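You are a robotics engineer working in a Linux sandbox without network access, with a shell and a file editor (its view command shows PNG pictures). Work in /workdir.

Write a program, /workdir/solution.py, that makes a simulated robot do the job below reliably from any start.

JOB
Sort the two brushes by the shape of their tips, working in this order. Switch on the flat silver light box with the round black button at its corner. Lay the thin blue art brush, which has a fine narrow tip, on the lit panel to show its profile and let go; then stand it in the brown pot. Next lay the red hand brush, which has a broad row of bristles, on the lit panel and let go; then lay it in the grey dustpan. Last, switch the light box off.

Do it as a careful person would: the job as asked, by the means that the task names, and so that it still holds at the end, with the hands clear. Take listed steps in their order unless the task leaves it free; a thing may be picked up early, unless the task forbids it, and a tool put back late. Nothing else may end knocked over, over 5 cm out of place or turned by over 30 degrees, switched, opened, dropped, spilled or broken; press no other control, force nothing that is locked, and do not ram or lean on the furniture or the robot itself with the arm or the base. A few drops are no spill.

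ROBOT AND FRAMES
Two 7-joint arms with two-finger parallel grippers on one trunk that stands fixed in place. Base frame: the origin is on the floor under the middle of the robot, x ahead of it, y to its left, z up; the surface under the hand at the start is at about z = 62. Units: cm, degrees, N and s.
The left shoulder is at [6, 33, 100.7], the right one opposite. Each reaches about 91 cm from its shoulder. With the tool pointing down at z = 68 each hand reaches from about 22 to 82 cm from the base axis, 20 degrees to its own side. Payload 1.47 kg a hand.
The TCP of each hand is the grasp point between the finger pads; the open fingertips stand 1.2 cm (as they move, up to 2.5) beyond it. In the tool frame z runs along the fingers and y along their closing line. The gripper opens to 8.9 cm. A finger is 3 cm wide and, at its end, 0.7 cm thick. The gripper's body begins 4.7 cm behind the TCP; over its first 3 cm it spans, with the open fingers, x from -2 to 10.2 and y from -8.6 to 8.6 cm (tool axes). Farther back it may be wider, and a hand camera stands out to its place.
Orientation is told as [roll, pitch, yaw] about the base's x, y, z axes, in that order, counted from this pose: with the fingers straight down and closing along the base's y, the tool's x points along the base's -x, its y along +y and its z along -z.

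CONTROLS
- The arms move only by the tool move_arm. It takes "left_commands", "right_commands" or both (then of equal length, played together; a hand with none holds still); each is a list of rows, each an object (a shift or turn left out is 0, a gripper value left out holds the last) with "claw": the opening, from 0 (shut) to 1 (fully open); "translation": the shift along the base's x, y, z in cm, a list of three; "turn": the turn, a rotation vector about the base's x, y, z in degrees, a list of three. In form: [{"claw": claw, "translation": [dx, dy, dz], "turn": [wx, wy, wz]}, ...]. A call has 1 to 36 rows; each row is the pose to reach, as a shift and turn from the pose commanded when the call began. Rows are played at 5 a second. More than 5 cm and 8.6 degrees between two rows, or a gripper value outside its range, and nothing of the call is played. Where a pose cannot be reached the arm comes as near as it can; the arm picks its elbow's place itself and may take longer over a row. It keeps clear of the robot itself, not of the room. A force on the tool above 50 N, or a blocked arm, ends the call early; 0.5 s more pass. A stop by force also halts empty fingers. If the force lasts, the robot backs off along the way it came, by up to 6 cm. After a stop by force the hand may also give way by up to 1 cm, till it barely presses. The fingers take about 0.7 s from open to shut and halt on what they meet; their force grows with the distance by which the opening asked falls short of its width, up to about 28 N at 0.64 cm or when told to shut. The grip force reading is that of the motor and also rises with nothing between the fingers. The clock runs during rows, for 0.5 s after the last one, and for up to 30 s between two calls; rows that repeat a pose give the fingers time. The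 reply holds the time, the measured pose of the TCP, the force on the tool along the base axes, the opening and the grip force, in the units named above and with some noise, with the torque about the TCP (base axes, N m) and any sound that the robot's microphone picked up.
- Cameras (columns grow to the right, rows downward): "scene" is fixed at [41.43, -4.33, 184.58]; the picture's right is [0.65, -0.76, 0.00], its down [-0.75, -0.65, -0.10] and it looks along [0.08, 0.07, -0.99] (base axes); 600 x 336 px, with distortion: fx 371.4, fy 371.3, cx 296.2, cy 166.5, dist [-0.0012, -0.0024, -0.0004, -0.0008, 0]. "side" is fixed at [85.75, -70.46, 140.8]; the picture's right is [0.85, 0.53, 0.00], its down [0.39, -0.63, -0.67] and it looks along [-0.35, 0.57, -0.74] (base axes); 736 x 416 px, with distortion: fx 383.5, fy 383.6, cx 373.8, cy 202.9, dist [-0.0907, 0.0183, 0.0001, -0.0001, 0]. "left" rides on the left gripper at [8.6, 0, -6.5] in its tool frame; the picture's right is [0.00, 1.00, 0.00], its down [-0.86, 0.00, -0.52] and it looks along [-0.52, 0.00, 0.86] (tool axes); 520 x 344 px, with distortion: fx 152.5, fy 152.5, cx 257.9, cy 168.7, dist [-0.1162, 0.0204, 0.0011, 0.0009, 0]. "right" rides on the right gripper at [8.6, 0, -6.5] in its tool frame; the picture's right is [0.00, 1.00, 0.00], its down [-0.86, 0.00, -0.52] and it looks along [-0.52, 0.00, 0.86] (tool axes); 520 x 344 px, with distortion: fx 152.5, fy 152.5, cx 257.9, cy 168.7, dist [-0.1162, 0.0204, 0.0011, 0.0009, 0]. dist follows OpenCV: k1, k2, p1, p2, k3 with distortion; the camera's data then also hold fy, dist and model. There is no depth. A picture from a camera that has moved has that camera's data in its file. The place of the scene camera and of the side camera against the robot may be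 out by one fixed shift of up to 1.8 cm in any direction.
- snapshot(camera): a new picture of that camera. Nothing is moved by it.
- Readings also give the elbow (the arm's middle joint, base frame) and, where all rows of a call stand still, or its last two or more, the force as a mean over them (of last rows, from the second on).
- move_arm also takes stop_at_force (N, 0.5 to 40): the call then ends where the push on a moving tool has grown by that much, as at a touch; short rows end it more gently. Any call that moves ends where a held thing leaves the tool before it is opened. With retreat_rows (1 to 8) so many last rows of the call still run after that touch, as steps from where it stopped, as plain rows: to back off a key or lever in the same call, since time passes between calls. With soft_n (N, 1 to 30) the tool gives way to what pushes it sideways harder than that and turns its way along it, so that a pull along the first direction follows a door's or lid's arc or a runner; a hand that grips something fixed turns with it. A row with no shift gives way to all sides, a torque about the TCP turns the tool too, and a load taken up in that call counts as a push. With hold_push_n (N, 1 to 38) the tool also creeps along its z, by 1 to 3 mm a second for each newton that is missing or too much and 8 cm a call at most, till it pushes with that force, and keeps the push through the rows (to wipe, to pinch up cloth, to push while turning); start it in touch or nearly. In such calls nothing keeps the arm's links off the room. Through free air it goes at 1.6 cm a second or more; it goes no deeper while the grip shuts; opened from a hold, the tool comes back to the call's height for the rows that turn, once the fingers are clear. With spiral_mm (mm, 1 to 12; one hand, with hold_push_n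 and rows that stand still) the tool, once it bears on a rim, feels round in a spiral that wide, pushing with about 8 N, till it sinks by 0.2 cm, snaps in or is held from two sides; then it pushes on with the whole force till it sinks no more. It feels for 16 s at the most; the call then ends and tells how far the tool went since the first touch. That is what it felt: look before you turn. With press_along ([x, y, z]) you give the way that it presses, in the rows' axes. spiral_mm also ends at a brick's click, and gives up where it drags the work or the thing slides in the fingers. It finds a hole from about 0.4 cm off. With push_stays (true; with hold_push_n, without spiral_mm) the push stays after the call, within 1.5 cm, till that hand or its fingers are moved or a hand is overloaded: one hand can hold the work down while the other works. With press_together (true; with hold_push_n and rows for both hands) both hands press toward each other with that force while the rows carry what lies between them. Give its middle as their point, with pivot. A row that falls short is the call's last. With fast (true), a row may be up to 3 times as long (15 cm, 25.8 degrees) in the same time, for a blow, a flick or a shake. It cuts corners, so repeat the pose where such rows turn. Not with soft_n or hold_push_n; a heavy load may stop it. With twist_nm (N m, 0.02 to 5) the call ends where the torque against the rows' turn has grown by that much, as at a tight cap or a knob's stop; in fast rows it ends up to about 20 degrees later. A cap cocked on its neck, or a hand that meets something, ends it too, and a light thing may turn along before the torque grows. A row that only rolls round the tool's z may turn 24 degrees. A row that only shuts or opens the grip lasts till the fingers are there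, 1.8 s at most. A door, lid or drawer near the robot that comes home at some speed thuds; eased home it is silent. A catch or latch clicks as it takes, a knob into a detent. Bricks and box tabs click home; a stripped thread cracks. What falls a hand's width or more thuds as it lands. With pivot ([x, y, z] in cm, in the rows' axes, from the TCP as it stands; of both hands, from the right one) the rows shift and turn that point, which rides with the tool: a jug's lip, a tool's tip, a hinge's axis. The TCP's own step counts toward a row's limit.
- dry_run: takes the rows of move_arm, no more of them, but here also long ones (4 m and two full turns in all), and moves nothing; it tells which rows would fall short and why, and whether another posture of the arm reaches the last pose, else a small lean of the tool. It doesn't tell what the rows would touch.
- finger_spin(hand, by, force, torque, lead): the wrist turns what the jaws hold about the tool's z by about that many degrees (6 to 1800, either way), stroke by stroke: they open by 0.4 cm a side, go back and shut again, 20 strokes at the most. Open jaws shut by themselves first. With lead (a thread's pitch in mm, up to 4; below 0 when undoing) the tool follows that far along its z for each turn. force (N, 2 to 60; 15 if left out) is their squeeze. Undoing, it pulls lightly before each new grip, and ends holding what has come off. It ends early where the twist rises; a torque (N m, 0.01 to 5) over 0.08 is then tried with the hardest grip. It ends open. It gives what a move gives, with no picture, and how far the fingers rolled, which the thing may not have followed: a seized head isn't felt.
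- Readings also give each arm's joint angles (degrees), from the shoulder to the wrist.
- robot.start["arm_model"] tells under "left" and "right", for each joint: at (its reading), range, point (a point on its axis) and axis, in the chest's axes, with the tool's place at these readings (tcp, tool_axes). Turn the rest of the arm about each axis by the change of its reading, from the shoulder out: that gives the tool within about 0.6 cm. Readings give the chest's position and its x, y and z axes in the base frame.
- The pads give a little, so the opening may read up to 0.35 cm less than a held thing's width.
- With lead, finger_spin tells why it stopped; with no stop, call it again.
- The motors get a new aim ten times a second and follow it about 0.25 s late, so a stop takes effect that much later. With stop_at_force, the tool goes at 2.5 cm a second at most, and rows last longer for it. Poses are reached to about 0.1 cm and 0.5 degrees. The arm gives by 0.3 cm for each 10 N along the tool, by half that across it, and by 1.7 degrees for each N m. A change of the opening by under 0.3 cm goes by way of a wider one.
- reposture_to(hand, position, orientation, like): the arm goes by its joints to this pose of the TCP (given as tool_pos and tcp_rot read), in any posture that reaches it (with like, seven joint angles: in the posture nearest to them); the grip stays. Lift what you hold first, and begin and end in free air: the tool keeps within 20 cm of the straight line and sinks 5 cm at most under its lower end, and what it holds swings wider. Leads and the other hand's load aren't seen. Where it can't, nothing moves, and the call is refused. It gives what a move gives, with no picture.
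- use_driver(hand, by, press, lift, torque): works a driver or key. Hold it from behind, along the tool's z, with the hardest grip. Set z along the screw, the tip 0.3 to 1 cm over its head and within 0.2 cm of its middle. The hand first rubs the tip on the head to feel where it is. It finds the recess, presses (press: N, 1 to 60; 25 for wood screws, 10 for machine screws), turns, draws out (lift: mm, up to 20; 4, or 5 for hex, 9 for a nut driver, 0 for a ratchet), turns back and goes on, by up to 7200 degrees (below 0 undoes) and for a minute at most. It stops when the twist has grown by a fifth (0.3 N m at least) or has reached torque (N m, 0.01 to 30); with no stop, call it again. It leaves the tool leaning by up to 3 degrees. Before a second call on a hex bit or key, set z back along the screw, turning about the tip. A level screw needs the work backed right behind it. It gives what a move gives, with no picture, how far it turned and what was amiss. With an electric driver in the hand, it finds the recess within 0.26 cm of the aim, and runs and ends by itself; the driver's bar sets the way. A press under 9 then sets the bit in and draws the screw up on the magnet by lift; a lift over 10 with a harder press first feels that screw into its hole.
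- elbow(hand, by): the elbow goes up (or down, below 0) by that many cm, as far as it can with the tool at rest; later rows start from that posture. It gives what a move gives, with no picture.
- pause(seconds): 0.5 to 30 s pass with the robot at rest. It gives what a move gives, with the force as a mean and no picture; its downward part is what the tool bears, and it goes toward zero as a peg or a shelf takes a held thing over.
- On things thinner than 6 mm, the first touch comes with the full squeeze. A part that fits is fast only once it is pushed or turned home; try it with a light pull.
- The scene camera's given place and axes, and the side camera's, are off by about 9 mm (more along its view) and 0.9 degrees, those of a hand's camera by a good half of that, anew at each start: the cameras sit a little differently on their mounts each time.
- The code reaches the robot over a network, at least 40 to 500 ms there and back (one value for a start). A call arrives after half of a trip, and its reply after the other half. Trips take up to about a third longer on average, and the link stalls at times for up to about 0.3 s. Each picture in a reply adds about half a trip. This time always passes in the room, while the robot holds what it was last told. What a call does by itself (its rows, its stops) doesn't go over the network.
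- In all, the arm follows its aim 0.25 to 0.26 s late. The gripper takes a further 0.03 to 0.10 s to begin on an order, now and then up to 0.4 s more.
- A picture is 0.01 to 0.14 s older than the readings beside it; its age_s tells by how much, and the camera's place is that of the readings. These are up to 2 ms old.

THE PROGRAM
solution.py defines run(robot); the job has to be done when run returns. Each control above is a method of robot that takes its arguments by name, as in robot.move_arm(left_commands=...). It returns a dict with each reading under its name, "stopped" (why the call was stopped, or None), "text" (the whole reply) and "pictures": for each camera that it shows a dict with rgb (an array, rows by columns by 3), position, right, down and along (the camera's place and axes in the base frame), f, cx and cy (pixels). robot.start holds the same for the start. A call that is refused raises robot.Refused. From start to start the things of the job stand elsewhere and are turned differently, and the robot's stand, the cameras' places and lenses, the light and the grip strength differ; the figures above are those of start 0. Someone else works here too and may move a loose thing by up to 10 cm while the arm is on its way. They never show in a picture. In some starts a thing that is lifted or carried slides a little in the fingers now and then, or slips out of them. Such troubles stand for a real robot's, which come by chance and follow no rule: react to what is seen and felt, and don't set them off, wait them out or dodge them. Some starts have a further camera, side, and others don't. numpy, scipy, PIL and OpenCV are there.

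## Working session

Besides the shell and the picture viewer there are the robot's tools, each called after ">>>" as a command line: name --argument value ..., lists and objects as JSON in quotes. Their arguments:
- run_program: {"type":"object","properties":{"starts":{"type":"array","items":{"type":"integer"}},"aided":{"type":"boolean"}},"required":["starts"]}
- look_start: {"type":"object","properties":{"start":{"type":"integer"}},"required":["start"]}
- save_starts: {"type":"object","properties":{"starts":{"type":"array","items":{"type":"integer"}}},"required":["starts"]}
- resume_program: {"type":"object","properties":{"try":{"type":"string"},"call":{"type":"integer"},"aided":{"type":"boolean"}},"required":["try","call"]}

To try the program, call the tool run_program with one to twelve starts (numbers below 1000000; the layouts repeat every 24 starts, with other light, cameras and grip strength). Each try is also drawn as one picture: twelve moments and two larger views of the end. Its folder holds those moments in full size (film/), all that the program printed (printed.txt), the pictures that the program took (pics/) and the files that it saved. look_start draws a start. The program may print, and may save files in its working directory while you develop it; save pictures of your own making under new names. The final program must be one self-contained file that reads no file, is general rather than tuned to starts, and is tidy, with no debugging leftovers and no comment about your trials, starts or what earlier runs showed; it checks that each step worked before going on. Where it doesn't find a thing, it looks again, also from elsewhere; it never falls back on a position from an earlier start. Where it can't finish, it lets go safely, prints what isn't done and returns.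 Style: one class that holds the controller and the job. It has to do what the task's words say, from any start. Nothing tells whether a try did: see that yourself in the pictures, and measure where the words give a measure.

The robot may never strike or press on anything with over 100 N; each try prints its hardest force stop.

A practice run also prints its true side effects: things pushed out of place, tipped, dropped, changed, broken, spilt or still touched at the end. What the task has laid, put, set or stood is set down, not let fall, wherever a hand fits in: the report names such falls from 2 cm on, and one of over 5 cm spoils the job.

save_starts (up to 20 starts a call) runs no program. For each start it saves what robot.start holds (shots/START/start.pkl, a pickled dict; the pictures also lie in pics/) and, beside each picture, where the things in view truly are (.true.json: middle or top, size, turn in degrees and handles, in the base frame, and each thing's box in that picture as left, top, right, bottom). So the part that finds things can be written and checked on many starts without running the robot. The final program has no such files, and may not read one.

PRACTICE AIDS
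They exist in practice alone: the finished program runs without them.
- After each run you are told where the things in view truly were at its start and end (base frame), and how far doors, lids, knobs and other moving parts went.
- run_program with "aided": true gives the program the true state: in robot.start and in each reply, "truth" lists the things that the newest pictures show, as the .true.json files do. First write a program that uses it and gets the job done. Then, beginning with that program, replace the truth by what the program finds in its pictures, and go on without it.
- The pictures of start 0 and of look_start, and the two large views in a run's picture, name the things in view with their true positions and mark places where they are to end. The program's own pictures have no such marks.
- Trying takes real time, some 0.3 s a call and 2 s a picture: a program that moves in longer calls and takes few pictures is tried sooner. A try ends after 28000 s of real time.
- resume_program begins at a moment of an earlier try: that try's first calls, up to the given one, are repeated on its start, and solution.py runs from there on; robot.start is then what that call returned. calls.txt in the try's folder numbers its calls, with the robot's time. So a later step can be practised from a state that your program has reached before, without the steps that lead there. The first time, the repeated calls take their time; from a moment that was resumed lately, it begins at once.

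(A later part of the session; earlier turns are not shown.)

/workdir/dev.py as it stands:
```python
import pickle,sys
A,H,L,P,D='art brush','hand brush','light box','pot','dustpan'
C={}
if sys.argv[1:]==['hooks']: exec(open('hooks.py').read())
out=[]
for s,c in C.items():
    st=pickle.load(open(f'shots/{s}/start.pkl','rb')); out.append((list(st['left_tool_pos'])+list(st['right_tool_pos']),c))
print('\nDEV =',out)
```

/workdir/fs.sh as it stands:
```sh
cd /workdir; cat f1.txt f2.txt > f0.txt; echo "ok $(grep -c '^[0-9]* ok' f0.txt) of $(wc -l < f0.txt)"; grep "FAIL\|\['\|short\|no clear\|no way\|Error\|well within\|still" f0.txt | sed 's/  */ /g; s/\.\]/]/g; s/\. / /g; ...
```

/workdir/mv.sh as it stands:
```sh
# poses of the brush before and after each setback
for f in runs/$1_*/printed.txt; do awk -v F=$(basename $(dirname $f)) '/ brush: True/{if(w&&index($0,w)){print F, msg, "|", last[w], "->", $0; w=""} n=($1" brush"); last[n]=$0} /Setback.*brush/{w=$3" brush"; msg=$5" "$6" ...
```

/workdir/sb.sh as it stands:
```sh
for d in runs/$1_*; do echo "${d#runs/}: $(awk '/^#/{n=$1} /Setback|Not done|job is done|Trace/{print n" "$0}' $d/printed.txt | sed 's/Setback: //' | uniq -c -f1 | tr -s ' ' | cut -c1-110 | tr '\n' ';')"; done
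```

>>> run_program --starts '[99,103,104,105,106,107,108,109,110,111,112,113]'

```text
start 99: the program ran to its end; ended at 275 s after 112 calls; force stops 0; side effects: none; picture: runs/030_start99/film.png
truly, at the start (base frame, cm): light box power button middle [58.0, -6.5, 64.2], slid to -0.0 (shut 0.0, open 0.2); art brush middle [40.5, 13.6, 62.5], turned -95.0 degrees; light box top top [72.9, 10.0, 64.2], turned -90.0 degrees; brush water pot middle [53.4, 47.0, 66.2], turned 163.0 degrees; hand brush middle [46.0, 3.1, 65.9], turned -90.0 degrees; dustpan middle [62.4, -27.8, 65.2], turned 0.0 degrees; desk lamp middle [80.5, 40.0, 84.8], turned -65.0 degrees; paper blending stump middle [66.0, 43.0, 62.7], turned -90.0 degrees; light box middle [72.0, 10.0, 63.1], turned -90.0 degrees; desk lamp switch middle [89.0, 38.8, 64.2], slid to -0.0 (shut 0.0, open 0.2)
truly, at the end (base frame, cm): light box power button middle [58.0, -6.5, 64.2], slid to -0.0 (shut 0.0, open 0.2); art brush middle [55.2, 50.3, 71.8], turned 58.0 degrees; light box top top [72.9, 10.0, 64.2], turned -90.0 degrees; brush water pot middle [53.4, 47.0, 66.2], turned 163.0 degrees; hand brush middle [67.6, -24.0, 66.3], turned -110.0 degrees; dustpan middle [62.4, -27.8, 65.2], turned 0.0 degrees
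truly, parts that move: light box power button slides from 0 (shut) to 2 (open) mm: -0 at the start, -0 to 1.4 on the way, -0 at the end; desk lamp switch slides from 0 (shut) to 2 (open) mm: -0 at the start, -0 to -0 on the way, -0 at the end; top plan chest drawer slides from 0 (shut) to 613 (open) mm: 0 at the start, 0 to 0 on the way, 0 at the end; second plan chest drawer slides from 0 (shut) to 613 (open) mm: 0 at the start, 0 to 0 on the way, 0 at the end; third plan chest drawer slides from 0 (shut) to 613 (open) mm: 0 at the start, 0 to 0 on the way, 0 at the end; fourth plan chest drawer slides from 0 (shut) to 613 (open) mm: 0 at the start, 0 to 0 on the way, 0 at the end

start 103: the program ran to its end; ended at 277 s after 98 calls; force stops 0; side effects: none; picture: runs/030_start103/film.png
truly, at the start (base frame, cm): light box power button middle [58.0, -11.5, 64.2], slid to -0.0 (shut 0.0, open 0.2); art brush middle [44.1, 23.6, 62.5], turned 47.0 degrees; light box top top [72.9, 5.0, 64.2], turned -90.0 degrees; brush water pot middle [41.9, 38.5, 66.2], turned -84.0 degrees; hand brush middle [46.0, -1.9, 65.9], turned -90.0 degrees; dustpan middle [73.1, -35.6, 65.2], turned -2.0 degrees; paper blending stump middle [66.0, 38.0, 62.7], turned -90.0 degrees; light box middle [72.0, 5.0, 63.1], turned -90.0 degrees; desk lamp middle [80.5, 35.0, 84.8], turned -65.0 degrees
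truly, at the end (base frame, cm): light box power button middle [58.0, -11.5, 64.2], slid to -0.0 (shut 0.0, open 0.2); art brush middle [44.5, 41.2, 71.8], turned 46.0 degrees; light box top top [72.9, 5.0, 64.2], turned -90.0 degrees; brush water pot middle [41.9, 38.5, 66.2], turned -84.0 degrees; hand brush middle [78.3, -32.3, 66.3], turned -113.0 degrees; dustpan middle [73.1, -35.6, 65.2], turned -2.0 degrees
truly, parts that move: light box power button slides from 0 (shut) to 2 (open) mm: -0 at the start, -0 to 1.4 on the way, -0 at the end; top plan chest drawer slides from 0 (shut) to 613 (open) mm: 0 at the start, 0 to 0 on the way, 0 at the end; second plan chest drawer slides from 0 (shut) to 613 (open) mm: 0 at the start, 0 to 0 on the way, 0 at the end; third plan chest drawer slides from 0 (shut) to 613 (open) mm: 0 at the start, 0 to 0 on the way, 0 at the end; fourth plan chest drawer slides from 0 (shut) to 613 (open) mm: 0 at the start, 0 to 0 on the way, 0 at the end; desk lamp switch slides from 0 (shut) to 2 (open) mm: -0 at the start, -0 to -0 on the way, -0 at the end

start 104: the program ran to its end; ended at 232 s after 90 calls; force stops 0; side effects: none; picture: runs/030_start104/film.png
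truly, at the start (base frame, cm): art brush middle [48.5, 20.3, 62.5], turned -52.0 degrees; light box top top [77.9, 10.0, 64.2], turned -90.0 degrees; brush water pot middle [59.4, 37.4, 66.2], turned -173.0 degrees; hand brush middle [48.1, -6.8, 65.9], turned -92.0 degrees; dustpan middle [71.5, -26.9, 65.2], turned -174.0 degrees
truly, at the end (base frame, cm): light box power button middle [63.0, -6.5, 64.2], slid to -0.0 (shut 0.0, open 0.2); art brush middle [62.2, 35.9, 73.6], turned -24.0 degrees; light box top top [77.9, 10.0, 64.2], turned -90.0 degrees; brush water pot middle [59.4, 37.4, 66.2], turned -173.0 degrees; hand brush middle [62.9, -27.8, 66.3], turned 134.0 degrees; dustpan middle [71.5, -26.9, 65.2], turned -174.0 degrees; fixative sprayer trigger middle [19.5, -65.7, 98.0], turned to -0.0 degrees (shut 0.0, open 20.0); fixative sprayer middle [21.0, -63.0, 91.2], turned 60.0 degrees; cotton rag middle [43.5, -66.4, 80.3], its own corners [[31.5, -55.3, 80.3], [32.0, -76.9, 80.4], [53.9, -76.6, 80.3], [53.5, -55.1, 80.5]], 100% lying open
truly, parts that move: top plan chest drawer slides from 0 (shut) to 613 (open) mm: 0 at the start, 0 to 0 on the way, 0 at the end; light box power button slides from 0 (shut) to 2 (open) mm: -0 at the start, -0 to 1.3 on the way, -0 at the end; second plan chest drawer slides from 0 (shut) to 613 (open) mm: 0 at the start, 0 to 0 on the way, 0 at the end; third plan chest drawer slides from 0 (shut) to 613 (open) mm: 0 at the start, 0 to 0 on the way, 0 at the end; fixative sprayer trigger turns from 0 (shut) to 20 (open) degrees: -0 at the start, -0 to -0 on the way, -0 at the end; desk lamp switch slides from 0 (shut) to 2 (open) mm: -0 at the start, -0 to -0 on the way, -0 at the end

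start 105: the program ran to its end; ended at 217 s after 87 calls; force stops 0; side effects: none; picture: runs/030_start105/film.png
truly, at the start (base frame, cm): light box power button middle [58.0, -6.5, 64.2], slid to -0.0 (shut 0.0, open 0.2); art brush middle [37.5, 4.2, 62.5], turned 90.0 degrees; light box top top [72.9, 10.0, 64.2], turned -90.0 degrees; brush water pot middle [50.9, 49.8, 66.2], turned 131.0 degrees; hand brush middle [46.0, 3.1, 65.9], turned -90.0 degrees; dustpan middle [81.6, -30.4, 65.2], turned 162.0 degrees
truly, at the end (base frame, cm): light box power button middle [58.0, -6.5, 64.2], slid to -0.0 (shut 0.0, open 0.2); art brush middle [51.7, 53.5, 71.9], turned 75.0 degrees; light box top top [72.9, 10.0, 64.2], turned -90.0 degrees; brush water pot middle [50.9, 49.8, 66.2], turned 131.0 degrees; hand brush middle [73.6, -29.4, 66.3], turned -147.0 degrees; dustpan middle [81.6, -30.4, 65.2], turned 162.0 degrees
truly, parts that move: light box power button slides from 0 (shut) to 2 (open) mm: -0 at the start, -0 to 1.4 on the way, -0 at the end; top plan chest drawer slides from 0 (shut) to 613 (open) mm: 0 at the start, 0 to 0 on the way, 0 at the end; second plan chest drawer slides from 0 (shut) to 613 (open) mm: 0 at the start, 0 to 0 on the way, 0 at the end; third plan chest drawer slides from 0 (shut) to 613 (open) mm: 0 at the start, 0 to 0 on the way, 0 at the end; fourth plan chest drawer slides from 0 (shut) to 613 (open) mm: 0 at the start, 0 to 0 on the way, 0 at the end; desk lamp switch slides from 0 (shut) to 2 (open) mm: -0 at the start, -0 to -0 on the way, -0 at the end

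start 106: the program ran to its end; ended at 222 s after 89 calls; force stops 0; side effects: none; picture: runs/030_start106/film.png
truly, at the start (base frame, cm): light box power button middle [58.0, -6.5, 64.2], slid to -0.0 (shut 0.0, open 0.2); art brush middle [40.6, 29.9, 62.5], turned -87.0 degrees; light box top top [72.9, 10.0, 64.2], turned -90.0 degrees; brush water pot middle [41.9, 52.7, 66.2], turned 157.0 degrees; hand brush middle [46.0, 3.1, 65.9], turned -90.0 degrees; dustpan middle [64.2, -27.0, 65.2], turned 0.0 degrees; light box middle [72.0, 10.0, 63.1], turned -90.0 degrees; paper blending stump middle [66.0, 43.0, 62.7], turned -90.0 degrees
truly, at the end (base frame, cm): light box power button middle [58.0, -6.5, 64.2], slid to -0.0 (shut 0.0, open 0.2); art brush middle [42.8, 56.3, 71.8], turned 79.0 degrees; light box top top [72.9, 10.0, 64.2], turned -90.0 degrees; brush water pot middle [41.9, 52.7, 66.2], turned 157.0 degrees; hand brush middle [69.4, -23.5, 66.3], turned -110.0 degrees; dustpan middle [64.2, -27.0, 65.2], turned 0.0 degrees
truly, parts that move: light box power button slides from 0 (shut) to 2 (open) mm: -0 at the start, -0 to 1.4 on the way, -0 at the end; top plan chest drawer slides from 0 (shut) to 613 (open) mm: 0 at the start, 0 to 0 on the way, 0 at the end; second plan chest drawer slides from 0 (shut) to 613 (open) mm: 0 at the start, 0 to 0 on the way, 0 at the end; third plan chest drawer slides from 0 (shut) to 613 (open) mm: 0 at the start, 0 to 0 on the way, 0 at the end; desk lamp switch slides from 0 (shut) to 2 (open) mm: -0 at the start, -0 to -0 on the way, -0 at the end; fourth plan chest drawer slides from 0 (shut) to 613 (open) mm: 0 at the start, 0 to 0 on the way, 0 at the end

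start 107: the program ran to its end; ended at 232 s after 96 calls; force stops 0; side effects: none; picture: runs/030_start107/film.png
truly, at the start (base frame, cm): light box power button middle [58.0, -6.5, 64.2], slid to -0.0 (shut 0.0, open 0.2); art brush middle [51.7, 15.5, 62.5], turned 87.0 degrees; light box top top [72.9, 10.0, 64.2], turned -90.0 degrees; brush water pot middle [41.4, 53.3, 66.2], turned -18.0 degrees; hand brush middle [46.0, 3.1, 65.9], turned -90.0 degrees; dustpan middle [61.6, -30.8, 65.2], turned -3.0 degrees
truly, at the end (base frame, cm): light box power button middle [58.0, -6.5, 64.2], slid to -0.0 (shut 0.0, open 0.2); art brush middle [40.1, 56.8, 71.8], turned 110.0 degrees; light box top top [72.9, 10.0, 64.2], turned -90.0 degrees; brush water pot middle [41.4, 53.3, 66.2], turned -18.0 degrees; hand brush middle [66.4, -26.9, 66.3], turned -113.0 degrees; dustpan middle [61.6, -30.8, 65.2], turned -3.0 degrees; cotton rag middle [38.5, -66.4, 80.3], its own corners [[26.5, -55.3, 80.3], [27.0, -76.9, 80.4], [48.9, -76.6, 80.3], [48.5, -55.1, 80.5]], 100% lying open
truly, parts that move: light box power button slides from 0 (shut) to 2 (open) mm: -0 at the start, -0 to 1.3 on the way, -0 at the end; top plan chest drawer slides from 0 (shut) to 613 (open) mm: 0 at the start, 0 to 0 on the way, 0 at the end; second plan chest drawer slides from 0 (shut) to 613 (open) mm: 0 at the start, 0 to 0 on the way, 0 at the end; third plan chest drawer slides from 0 (shut) to 613 (open) mm: 0 at the start, 0 to 0 on the way, 0 at the end; desk lamp switch slides from 0 (shut) to 2 (open) mm: -0 at the start, -0 to -0 on the way, -0 at the end; fourth plan chest drawer slides from 0 (shut) to 613 (open) mm: 0 at the start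, 0 to 0 on the way, 0 at the end

start 108: the program ran to its end; ended at 229 s after 94 calls; force stops 0; side effects: none; picture: runs/030_start108/film.png
truly, at the start (base frame, cm): light box power button middle [58.0, -16.5, 64.2], slid to -0.0 (shut 0.0, open 0.2); art brush middle [41.5, 6.3, 62.5], turned -93.0 degrees; light box top top [72.9, 0.0, 64.2], turned -90.0 degrees; brush water pot middle [48.2, 19.1, 66.2], turned 80.0 degrees; hand brush middle [46.0, -6.9, 65.9], turned -90.0 degrees; dustpan middle [67.2, -40.9, 65.2], turned 0.0 degrees
truly, at the end (base frame, cm): light box power button middle [58.0, -16.5, 64.2], slid to -0.0 (shut 0.0, open 0.2); art brush middle [51.5, 20.9, 71.8], turned 28.0 degrees; light box top top [72.9, 0.0, 64.2], turned -90.0 degrees; brush water pot middle [48.2, 19.1, 66.2], turned 80.0 degrees; hand brush middle [72.0, -36.5, 66.3], turned -109.0 degrees; dustpan middle [67.2, -40.9, 65.2], turned 0.0 degrees
truly, parts that move: light box power button slides from 0 (shut) to 2 (open) mm: -0 at the start, -0 to 1.4 on the way, -0 at the end; top plan chest drawer slides from 0 (shut) to 613 (open) mm: 0 at the start, 0 to 0 on the way, 0 at the end; second plan chest drawer slides from 0 (shut) to 613 (open) mm: 0 at the start, 0 to 0 on the way, 0 at the end; third plan chest drawer slides from 0 (shut) to 613 (open) mm: 0 at the start, 0 to 0 on the way, 0 at the end; fourth plan chest drawer slides from 0 (shut) to 613 (open) mm: 0 at the start, 0 to 0 on the way, 0 at the end; desk lamp switch slides from 0 (shut) to 2 (open) mm: -0 at the start, -0 to -0 on the way, -0 at the end

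start 109: the program ran to its end; ended at 234 s after 93 calls; force stops 0; side effects: none; picture: runs/030_start109/film.png
truly, at the start (base frame, cm): light box power button middle [53.0, -11.5, 64.2], slid to -0.0 (shut 0.0, open 0.2); art brush middle [34.3, 25.5, 62.5], turned -89.0 degrees; light box top top [67.9, 5.0, 64.2], turned -90.0 degrees; brush water pot middle [47.0, 44.7, 66.2], turned 112.0 degrees; hand brush middle [45.5, -0.1, 65.9], turned -81.0 degrees; dustpan middle [53.7, -31.9, 65.2], turned 4.0 degrees; paper blending stump middle [61.0, 38.0, 62.7], turned -90.0 degrees; desk lamp middle [75.5, 35.0, 84.8], turned -65.0 degrees
truly, at the end (base frame, cm): light box power button middle [53.0, -11.5, 64.2], slid to -0.0 (shut 0.0, open 0.2); art brush middle [48.2, 48.9, 72.5], turned 75.0 degrees; light box top top [67.9, 5.0, 64.2], turned -90.0 degrees; brush water pot middle [47.0, 44.7, 66.2], turned 112.0 degrees; hand brush middle [58.0, -27.9, 66.3], turned -106.0 degrees; dustpan middle [53.7, -31.9, 65.2], turned 4.0 degrees
truly, parts that move: light box power button slides from 0 (shut) to 2 (open) mm: -0 at the start, -0 to 1.2 on the way, -0 at the end; top plan chest drawer slides from 0 (shut) to 613 (open) mm: 0 at the start, 0 to 0 on the way, 0 at the end; second plan chest drawer slides from 0 (shut) to 613 (open) mm: 0 at the start, 0 to 0 on the way, 0 at the end; desk lamp switch slides from 0 (shut) to 2 (open) mm: -0 at the start, -0 to -0 on the way, -0 at the end

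start 110: the program ran to its end; ended at 247 s after 91 calls; force stops 0; side effects: none; picture: runs/030_start110/film.png
truly, at the start (base frame, cm): light box power button middle [53.0, -16.5, 64.2], slid to -0.0 (shut 0.0, open 0.2); art brush middle [37.8, 21.8, 62.5], turned -135.0 degrees; light box top top [67.9, 0.0, 64.2], turned -90.0 degrees; brush water pot middle [42.2, 38.3, 66.2], turned -36.0 degrees; hand brush middle [36.2, -18.7, 65.9], turned 80.0 degrees; dustpan middle [65.1, -37.2, 65.2], turned -6.0 degrees
truly, at the end (base frame, cm): light box power button middle [53.0, -16.5, 64.2], slid to -0.0 (shut 0.0, open 0.2); art brush middle [43.0, 42.6, 72.5], turned 77.0 degrees; light box top top [67.9, 0.0, 64.2], turned -90.0 degrees; brush water pot middle [42.2, 38.3, 66.2], turned -36.0 degrees; hand brush middle [69.4, -42.5, 66.3], turned 102.0 degrees; dustpan middle [65.1, -37.2, 65.2], turned -6.0 degrees
truly, parts that move: light box power button slides from 0 (shut) to 2 (open) mm: -0 at the start, -0 to 1.4 on the way, -0 at the end; top plan chest drawer slides from 0 (shut) to 613 (open) mm: 0 at the start, 0 to 0 on the way, 0 at the end; second plan chest drawer slides from 0 (shut) to 613 (open) mm: 0 at the start, 0 to 0 on the way, 0 at the end; desk lamp switch slides from 0 (shut) to 2 (open) mm: -0 at the start, -0 to -0 on the way, -0 at the end

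start 111: the program ran to its end; ended at 232 s after 87 calls; force stops 0; side effects: none; picture: runs/030_start111/film.png
truly, at the start (base frame, cm): light box power button middle [32.9, -49.1, 64.2], slid to -0.0 (shut 0.0, open 0.2); art brush middle [37.8, -15.8, 62.5], turned -129.0 degrees; light box top top [55.1, -48.0, 64.2], turned -135.0 degrees; brush water pot middle [69.9, -6.8, 66.2], turned 50.0 degrees; hand brush middle [31.2, -33.9, 65.9], turned -135.0 degrees; dustpan middle [33.4, -80.6, 65.2], turned -50.0 degrees; cotton rag middle [-23.3, -77.7, 80.3], its own corners [[-23.9, -61.4, 80.3], [-38.8, -77.0, 80.4], [-23.1, -92.3, 80.3], [-8.2, -76.8, 80.5]], 100% lying open
truly, at the end (base frame, cm): light box power button middle [32.9, -49.1, 64.2], slid to -0.0 (shut 0.0, open 0.2); art brush middle [73.7, -7.0, 71.8], turned -2.0 degrees; light box top top [55.1, -48.0, 64.2], turned -135.0 degrees; brush water pot middle [69.9, -6.8, 66.2], turned 50.0 degrees; hand brush middle [39.5, -82.0, 66.3], turned -160.0 degrees; dustpan middle [33.4, -80.6, 65.2], turned -50.0 degrees
truly, parts that move: light box power button slides from 0 (shut) to 2 (open) mm: -0 at the start, -0 to 1.5 on the way, -0 at the end; top plan chest drawer slides from 0 (shut) to 613 (open) mm: 0 at the start, 0 to 0 on the way, 0 at the end; second plan chest drawer slides from 0 (shut) to 613 (open) mm: 0 at the start, 0 to 0 on the way, 0 at the end; third plan chest drawer slides from 0 (shut) to 613 (open) mm: 0 at the start, 0 to 0 on the way, 0 at the end; desk lamp switch slides from 0 (shut) to 2 (open) mm: -0 at the start, -0 to -0 on the way, -0 at the end; fourth plan chest drawer slides from 0 (shut) to 613 (open) mm: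 0 at the start, 0 to 0 on the way, 0 at the end

start 112: the program ran to its end; ended at 236 s after 91 calls; force stops 0; side effects: none; picture: runs/030_start112/film.png
truly, at the start (base frame, cm): light box power button middle [53.0, -16.5, 64.2], slid to -0.0 (shut 0.0, open 0.2); art brush middle [35.8, 24.6, 62.5], turned -121.0 degrees; light box top top [67.9, 0.0, 64.2], turned -90.0 degrees; brush water pot middle [48.4, 38.0, 66.2], turned 19.0 degrees; hand brush middle [37.7, -4.0, 65.9], turned -99.0 degrees; dustpan middle [59.2, -37.0, 65.2], turned 0.0 degrees; paper blending stump middle [61.0, 33.0, 62.7], turned -90.0 degrees; desk lamp middle [75.5, 30.0, 84.8], turned -65.0 degrees; light box middle [67.0, 0.0, 63.1], turned -90.0 degrees
truly, at the end (base frame, cm): light box power button middle [53.0, -16.5, 64.2], slid to -0.0 (shut 0.0, open 0.2); art brush middle [49.7, 41.5, 71.8], turned 72.0 degrees; light box top top [67.9, 0.0, 64.2], turned -90.0 degrees; brush water pot middle [48.4, 38.0, 66.2], turned 19.0 degrees; hand brush middle [63.9, -33.6, 66.3], turned -110.0 degrees; dustpan middle [59.2, -37.0, 65.2], turned 0.0 degrees
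truly, parts that move: light box power button slides from 0 (shut) to 2 (open) mm: -0 at the start, -0 to 1.5 on the way, -0 at the end; top plan chest drawer slides from 0 (shut) to 613 (open) mm: 0 at the start, 0 to 0 on the way, 0 at the end; second plan chest drawer slides from 0 (shut) to 613 (open) mm: 0 at the start, 0 to 0 on the way, 0 at the end; third plan chest drawer slides from 0 (shut) to 613 (open) mm: 0 at the start, 0 to 0 on the way, 0 at the end; desk lamp switch slides from 0 (shut) to 2 (open) mm: -0 at the start, -0 to -0 on the way, -0 at the end

start 113: the program ran to its end; ended at 232 s after 95 calls; force stops 0; side effects: none; picture: runs/030_start113/film.png
truly, at the start (base frame, cm): light box power button middle [58.0, -16.5, 64.2], slid to -0.0 (shut 0.0, open 0.2); art brush middle [51.8, 14.1, 62.5], turned -101.0 degrees; light box top top [72.9, 0.0, 64.2], turned -90.0 degrees; brush water pot middle [45.9, 32.6, 66.2], turned 96.0 degrees; hand brush middle [41.8, -4.6, 65.9], turned -86.0 degrees; dustpan middle [64.2, -37.0, 65.2], turned 0.0 degrees; light box middle [72.0, 0.0, 63.1], turned -90.0 degrees; paper blending stump middle [66.0, 33.0, 62.7], turned -90.0 degrees; desk lamp middle [80.5, 30.0, 84.8], turned -65.0 degrees
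truly, at the end (base frame, cm): light box power button middle [58.0, -16.5, 64.2], slid to -0.0 (shut 0.0, open 0.2); art brush middle [49.5, 33.8, 71.8], turned 21.0 degrees; light box top top [72.9, 0.0, 64.2], turned -90.0 degrees; brush water pot middle [45.9, 32.6, 66.2], turned 96.0 degrees; hand brush middle [68.7, -33.2, 66.3], turned -110.0 degrees; dustpan middle [64.2, -37.0, 65.2], turned 0.0 degrees
truly, parts that move: light box power button slides from 0 (shut) to 2 (open) mm: -0 at the start, -0 to 1.4 on the way, -0 at the end; top plan chest drawer slides from 0 (shut) to 613 (open) mm: 0 at the start, 0 to 0 on the way, 0 at the end; second plan chest drawer slides from 0 (shut) to 613 (open) mm: 0 at the start, 0 to 0 on the way, 0 at the end; third plan chest drawer slides from 0 (shut) to 613 (open) mm: 0 at the start, 0 to 0 on the way, 0 at the end; fourth plan chest drawer slides from 0 (shut) to 613 (open) mm: 0 at the start, 0 to 0 on the way, 0 at the end; desk lamp switch slides from 0 (shut) to 2 (open) mm: -0 at the start, -0 to -0 on the way, -0 at the end
```

```bash
cd /workdir && ./sb.sh 030; ./mv.sh 030; for d in runs/030_*; do echo "$d $(grep -c 'panel_has_moved.*True' $d/printed.txt) $(grep 'light box: True' $d/printed.txt | tail -1 | cut -c1-60) | $(grep -E 'brush: True.* 64.2 ' $d/printed.txt | awk '{print $1,$4,$5,$6,$7,$8}' | awk '!s[$1]++' | tr '\n' ' ')"; done; ./fs.sh
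```

```text
030_start103:  1 #98 The job is done.;
030_start104:  1 #90 The job is done.;
030_start105:  1 #87 The job is done.;
030_start106:  1 #89 The job is done.;
030_start107:  1 #40 the art brush is not between the fingers; 1 #96 The job is done.;
030_start108:  1 #94 The job is done.;
030_start109:  1 #93 The job is done.;
030_start110:  1 #91 The job is done.;
030_start111:  1 #87 The job is done.;
030_start112:  1 #91 The job is done.;
030_start113:  1 #54 row 1 steps farther than a row can; nothing moved; 1 #95 The job is done.;
030_start99:  1 #36 the art brush is not between the fingers; 1 #112 The job is done.;
030_start107 is not between | [ 73.2 3.9 64.2 133.4] d0.6 -> [ 78.2 0.9 64.2 127. ] d1.0 
030_start99 is not between | [ 62.6 6.7 64.2 270.1] d0.6 -> [ 70.5 1. 64.2 287.6] d1.1 
runs/030_start103 0    light box: True [72.1  5.4 62.  -0.1]  d1.0 sc [(0.8, 1.0 | art [ 64.9 2.4 64.2 269.3] hand [ 67.2 5.5 64.2 270.2] 
runs/030_start104 0    light box: True [76.7 10.  62.   0.4]  d1.0 sc [(0.77, 1. | art [ 73.4 16.2 64.2 240.4] hand [ 77.3 13. 64.2 225.3] 
runs/030_start105 0    light box: True [ 72.2  10.1  62.  360. ]  d1.0 sc [(0.76 | art [ 73.2 3.7 64.2 136.4] hand [ 65.2 10.3 64.2 269.9] 
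runs/030_start106 0    light box: True [71.9  9.6 62.  -0.4]  d1.0 sc [(0.69, 0. | art [ 65. 12.9 64.2 270. hand [ 64.9 9.6 64.2 269.1] 
runs/030_start107 0    light box: True [72.1  9.9 62.   0.1]  d1.0 sc [(0.72, 0. | art [ 73.4 4.1 64.2 133. hand [ 65.2 10. 64.2 270. 
runs/030_start108 0    light box: True [71.8 -0.1 62.   0.8]  d1.0 sc [(0.75, 1. | art [ 62.6 -3.4 64.2 272.4] hand [ 66.6 -0.1 64.2 271.6] 
runs/030_start109 0    light box: True [ 66.5   4.8  62.  359.6]  d0.9 sc [(0.68 | art [ 59.9 7.9 64.2 271.5] hand [ 61.3 5. 64.2 269.9] 
runs/030_start110 0    light box: True [67.4  0.4 62.  -0.8]  d1.0 sc [(0.8, 1.0 | art [ 66. 3.5 64.2 237. hand [62.3 0.6 64.2 88.6] d1.0 
runs/030_start111 0    light box: True [ 54.2 -47.2  62.  315.6]  d1.0 sc [(0.76 | art [ 53.5 -46. 64.2 239. hand [ 50.6 -43.8 64.2 225.2] 
runs/030_start112 0    light box: True [67.2  0.1 62.   0.1]  d1.0 sc [(0.79, 1. | art [ 66.4 3. 64.2 241.8] hand [ 62.2 0.2 64.2 270.8] 
runs/030_start113 0    light box: True [71.8  0.1 62.  -0.3]  d1.0 sc [(0.77, 1. | art [ 65. -2.9 64.2 270.9] hand [ 66.4 0.4 64.2 269.6] 
runs/030_start99 0    light box: True [ 72.   10.   62.  360.6]  d1.7 sc [(0.88 | art [ 63.1 7.2 64.2 272.2] hand [ 65. 10.1 64.2 271.1] 
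ok 10 of 10
1025 ok wall 5.4 calls 97 sw 27 el 7 re 0/0 ['arms@51 -0.2 r travel<approach<grip [38 28 82 31 56] [ 45 33 110 29 -0] balls (np.int64(20), np.int64(11), np.int64(0))', 'arms@52 -0.1 r travel<approach<grip [ 20 10 91 -53 40] [ 45 33 110 29 -0] balls (np.int64(0), np.int64(11), np.int64(0))'] DROP [ 66 -3 64 -417] brush on its left; #73 H lost 17s
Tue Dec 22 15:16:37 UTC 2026
```

```bash
cd /workdir && grep -v '^\s*$' runs/030_start113/printed.txt | grep -B12 -A8 "REFUSED" | cut -c1-220
```

```text
   set_down [] -> 0.12645782604373323  (0.0s)
#48 snap right
#49 move r t108 p[46.31, 32.81, 75.74] r[0.7, -56.1, 29.2] F[0.3, 0.2, 0.2] w3.1 q[86, 68, -41, 75, -66, 4, -63] 
#50 move r t110 p[37.58, 27.89, 82.46] r[-0.2, -56.0, 29.4] F[-0.4, -0.4, 0.7] w3.1 q[106, 51, -51, 101, -75, 5, -53] 
#51 snap right
   pot: True [45.1 32.1 62.   0. ]  d0.7 sc [(0.71, 0.93), (0.67, 1.0)] 
   dustpan: False [ 63.  -37.5  62.    0. ]  d4.5 sc [0] 
   hand brush: False [ 42.4  -4.4  62.  273.8]  d1.0 sc [0] 
   art brush: True [ 45.8  32.6  62.  213.9] standing brush d0.7 sc [0, (0.77, 1.0)] 
   plan_grasp ['hand brush', 'light box'] -> (np.float64(3.372657635887228), 'right', array([  3. ,   0. ,   6.2, 180. ,   0. ]), 0)  (2.6s)
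#52 elbo r t116 p[37.6, 27.89, 82.48] r[-0.3, -56.0, 29.4] F[-0.3, 0.4, 1.0] w3.1 q[84, 40, -20, 100, -95, 23, -50] 
#53 move r t120 p[20.07, 10.17, 91.47] r[-0.5, -47.0, -16.5] F[-0.2, -0.2, -0.7] w6.28 q[100, 12, -8, 119, -44, 74, -49] 
#54 move_arm REFUSED row 1 steps farther than a row can; nothing moved
Setback: row 1 steps farther than a row can; nothing moved
   plan_grasp ['hand brush', 'light box'] -> (np.float64(3.372657635887228), 'right', array([  3. ,   0. ,   6.2, 180. ,   0. ]), 0)  (2.7s)
#55 move r t127 p[22.21, 1.42, 91.46] r[0.1, -30.9, -103.9] F[-0.5, -0.5, 0.1] w6.28 q[87, 12, -21, 111, -1, 88, -10] 
#56 move r t132 p[22.31, 1.4, 91.49] r[0.2, -11.2, 152.0] F[0.0, 0.8, 0.2] w6.28 q[82, -14, -22, 140, 8, 54, 84] 
#57 move r t136 p[42.53, -7.43, 80.26] r[0.1, 0.1, 93.7] F[0.1, 0.3, -0.2] w6.28 q[56, 12, -21, 133, 7, 36, 116] 
#58 snap right
   pot: False [45.1 32.1 62.   0. ]  d0.7 sc [0] 
   dustpan: False [ 63.  -37.5  62.    0. ]  d4.5 sc [0] 
```

```bash
cd /workdir && for f in $(grep -l "is not in the fingers" runs/0*/printed.txt); do echo "== $f $(grep -c DEV $f) $(grep DEV $f | cut -c1-60)"; grep -E "^#.* (move|elbo)|Setback" $f | grep -B4 "is not in the fingers" | sed -E 's/ r\[[^]]*\]//; s/ F\[[^]]*\]//; s/ q\[[^]]*\]//' | cut -c1-110 | grep -v Setback; done 2>/dev/null | head -120
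```

```text
== runs/013_start12/printed.txt 0 
== runs/013_start5/printed.txt 0 
== runs/013_start8/printed.txt 0 
== runs/014_start10/printed.txt 0 
#51 move l t129 p[46.07, -0.26, 68.21] w6.41 
#53 move l t131 p[46.04, -0.25, 68.21] w3.6 
#54 move l t133 p[46.04, -0.27, 72.16] w3.6 
#55 move l t137 p[63.13, 5.99, 79.51] w0.0 stopped in row 11 (left hand): the held thing left the tool; the co
== runs/017_start37/printed.txt 1 DEV {('force', 'art brush', 'light box'): (-35, (-45, 45)), 
#22 move r t53 p[29.92, 21.42, 72.26] w5.67 
#23 move r t59 p[33.44, 25.12, 64.9] w5.67 
#25 move r t61 p[33.59, 25.22, 65.26] w0.8 
#26 move r t62 p[33.58, 25.18, 66.07] w0.0 stopped in row 4 (right hand): the held thing left the tool; the co
== runs/017_start38/printed.txt 1 DEV {('drop', 'art brush', 'light box'): (0.5, 0), ('drop', 
#26 move r t58 p[57.04, 5.99, 75.03] w0.83 
#27 move r t59 p[57.03, 5.99, 75.0] w0.83 
#28 move r t60 p[57.02, 6.0, 75.01] w7.99 
#29 move r t63 p[57.02, 6.0, 75.0] w0.01 
--
#73 move r t185 p[58.45, -6.27, 78.33] w3.61 
#74 move r t187 p[58.42, -6.23, 78.45] w3.61 
#75 move r t189 p[58.43, -6.25, 78.44] w8.04 
#76 move r t192 p[58.47, -6.27, 78.46] w0.01 
== runs/017_start40/printed.txt 1 DEV {('drop', 'art brush', 'pot'): (0.6, 0), ('drop', 'hand 
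#42 move l t110 p[51.12, 6.61, 87.17] w0.93 
#43 move l t110 p[51.11, 6.62, 87.18] w0.93 
#44 move l t112 p[51.11, 6.62, 87.18] w8.02  heard: thud
#45 move l t115 p[51.11, 6.62, 87.19] w0.01 
--
#88 move r t222 p[61.7, -5.39, 76.41] w3.61 
#89 move r t224 p[61.64, -5.57, 76.57] w3.61 
#90 move r t226 p[61.7, -5.53, 76.62] w8.02 
#91 move r t228 p[61.67, -5.55, 76.57] w0.0 
== runs/018_start37/printed.txt 1 DEV {('force', 'art brush', 'light box'): (-35, (-45, 45)), 
#74 move r t206 p[62.25, 1.9, 78.43] w3.61 
#75 move r t208 p[62.14, 1.87, 78.39] w3.58 
#76 move r t209 p[62.18, 1.95, 78.36] w8.04 
#77 move r t212 p[62.14, 1.94, 78.41] w0.0 
== runs/018_start38/printed.txt 1 DEV {('drop', 'hand brush', 'light box'): (0.5, 35)}
#59 move r t154 p[58.12, -5.93, 78.45] w3.59 
#60 move r t156 p[58.17, -5.87, 78.52] w3.59 
#61 move r t158 p[58.17, -5.87, 78.47] w8.0 
#62 move r t160 p[58.2, -5.94, 78.48] w0.0 
--
#96 move r t239 p[61.07, 9.05, 67.48] w6.09 
#97 move r t241 p[60.98, 9.06, 71.59] w6.09 
#98 move r t245 p[68.78, -17.63, 73.11] w5.37 
#99 move r t246 p[68.86, -17.59, 73.19] w0.01 stopped in row 1 (right hand): the held thing left the tool; the
== runs/018_start40/printed.txt 1 DEV {('drop', 'hand brush', 'dustpan'): (0.3, -35)}
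#73 move r t190 p[61.89, -5.93, 76.58] w3.56 
#74 move r t192 p[61.91, -5.96, 76.59] w3.56 
#75 move r t194 p[61.88, -6.04, 76.55] w7.97 
#76 move r t196 p[61.89, -5.85, 76.58] w0.0 
== runs/019_start37/printed.txt 1 DEV {('force', 'art brush', 'light box'): (-35, (-45, 45)), 
#72 move r t202 p[62.39, 1.77, 78.47] w3.63 
#73 move r t204 p[62.42, 1.76, 78.45] w3.63 
#74 move r t206 p[62.4, 1.77, 78.45] w7.99 
#75 move r t208 p[62.4, 1.79, 78.46] w0.0 
== runs/019_start38/printed.txt 1 DEV {('drop', 'hand brush', 'light box'): (0.5, 35)}
#60 move r t156 p[53.44, 1.72, 78.41] w3.61 
#61 move r t158 p[53.34, 1.75, 78.45] w3.61 
#62 move r t160 p[53.38, 1.72, 78.43] w8.0 
#63 move r t162 p[53.36, 1.7, 78.35] w0.0 
== runs/019_start40/printed.txt 1 DEV {('drop', 'hand brush', 'dustpan'): (0.3, -35)}
#72 move r t190 p[62.2, -5.33, 76.39] w3.6 
#73 move r t192 p[62.05, -5.42, 76.49] w3.6 
#74 move r t193 p[62.09, -5.42, 76.45] w8.0 
#75 move r t196 p[62.0, -5.42, 76.41] w0.01 
== runs/020_start37/printed.txt 1 DEV {('force', 'art brush', 'light box'): (-35, (-45, 45)), 
#80 move r t226 p[62.41, 1.83, 78.39] w3.59 
#81 move r t228 p[62.4, 1.87, 78.44] w3.59 
#82 move r t229 p[62.35, 1.82, 78.4] w7.98 
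#83 move r t232 p[62.38, 1.85, 78.46] w0.01 
== runs/020_start40/printed.txt 1 DEV {('drop', 'hand brush', 'dustpan'): (0.3, -35)}
#73 move r t193 p[62.07, -5.8, 76.54] w3.59 
#74 move r t194 p[62.04, -5.9, 76.54] w3.59 
#75 move r t196 p[61.98, -5.87, 76.54] w7.96 
#76 move r t198 p[62.08, -5.76, 76.59] w0.0 
== runs/023_start73/printed.txt 0 
#25 move l t56 p[37.65, 32.63, 64.86] w0.94 
#26 move l t58 p[37.62, 32.72, 68.86] w0.94 
#27 move l t63 p[50.44, 11.09, 84.06] w0.94 
#28 move l t67 p[72.33, 4.95, 75.01] w0.02 
== runs/024_start76/printed.txt 0 
#88 move r t242 p[57.67, -26.6, 106.11] w3.59 
#89 move r t246 p[45.04, -32.97, 109.63] w3.59 
#90 move l t250 p[51.01, 5.1, 96.93] w8.82 
#91 move l t252 p[52.36, -1.12, 94.05] w8.86 stopped in row 7 (right hand): the held thing left the tool; the 
== runs/024_start81/printed.txt 0 
#52 move l t136 p[73.04, 10.06, 75.35] w3.03 
#53 move l t141 p[75.29, 7.86, 67.07] w3.03 stopped in row 23 (left hand): the force on the tool changed by as
#55 move l t143 p[75.36, 7.9, 67.09] w0.85 
#56 move l t145 p[75.49, 8.0, 71.04] w0.02 
== runs/025_start82/printed.txt 0 
#42 move l t105 p[65.33, 10.85, 71.06] w0.91 
#43 move l t110 p[50.39, 18.27, 87.12] w0.91 
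#44 move l t114 p[50.36, 18.2, 87.1] w0.91 
#45 move l t118 p[46.65, 32.96, 87.15] w0.0 stopped in row 15 (left hand): the held thing left the tool; the c
== runs/025_start86/printed.txt 0 
#40 move l t92 p[63.53, -1.74, 75.42] w3.04 
#41 move l t98 p[65.7, 0.68, 67.08] w3.04 stopped in row 23 (left hand): the force on the tool changed by as m
#43 move l t99 p[65.69, 0.66, 67.11] w0.88 
#44 move l t102 p[65.74, 0.64, 71.13] w0.0 stopped in row 7 (left hand): the held thing left the tool; the com
== runs/025_start89/printed.txt 0 
#54 move r t137 p[41.95, -7.89, 68.32] w3.61 
#55 move r t140 p[41.93, -7.98, 72.4] w3.61 
#56 elbo r t141 p[41.95, -7.97, 72.4] w3.61 
#57 move r t144 p[52.02, -2.46, 78.47] w0.01 stopped in row 10 (right hand): the held thing left the tool; the
```

```bash
cd /workdir && ls && cat build.sh && wc -l src/*.py && ./fs.sh
```

```text
bak
bd.py
build.sh
debug_tail.py
dev.py
dm.py
ds.py
e2.sh
eb.py
ec.py
ed.py
ef.py
eg.py
eg1.txt
eg2.txt
eh.py
es.py
ev.py
f.txt
f0.txt
f1.txt
f2.txt
fs.sh
fz.py
fz.sh
fz1.txt
hooks.py
kin.py
layouts.pkl
lg.py
m.py
mm.py
mont.py
mv.sh
pics
probe_base.py
res0.pkl
res16.pkl
rp.py
runs
sb.sh
shots
solution.py
src
start0
starts.pkl
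t1.py
t10.py
t11.py
t12.py
t13.py
t14.py
t15.py
t16.py
t17.py
t18.py
t19.py
t2.py
t20.py
t21.py
t22.py
t23.py
t24.py
t25.py
t3.py
t4.py
t5.py
t6.py
t7.py
t8.py
t9.py
tab.py
tp.py
tv.py
tvs.py
v
vis.py
#!/bin/bash
cd /workdir
if [ "$1" = final ]; then cat src/*.py > solution.py; else cat src/*.py debug_tail.py > solution.py; python3 dev.py $1 >> solution.py; fi
python3 -c "import solution" && wc -l solution.py
  174 src/10_head.py
  133 src/20_arm.py
  364 src/30_vision.py
  242 src/40_plan.py
  112 src/50_move.py
  346 src/60_job.py
 1371 total
ok 16 of 16
1025 ok wall 5.4 calls 97 sw 27 el 7 re 0/0 ['arms@51 -0.2 r travel<approach<grip [38 28 82 31 56] [ 45 33 110 29 -0] balls (np.int64(20), np.int64(11), np.int64(0))', 'arms@52 -0.1 r travel<approach<grip [ 20 10 91 -53 40] [ 45 33 110 29 -0] balls (np.int64(0), np.int64(11), np.int64(0))'] DROP [ 66 -3 64 -417] brush on its left; #73 H lost 17s
1026 ok wall 4.5 calls 129 sw 45 el 8 re 0/0 MOVE art [51 3 62 65]; #27 A gone; #37 no clear way for left hand x3; MOVE han [ 56 -14 62 268]; #71 H gone; DROP [ 54 -17 62 -247] brush on its left; #82 H lost; DROP [ 55 -15 62 -217] brush on its left; #92 H lost 24s
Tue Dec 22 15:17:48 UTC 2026
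```

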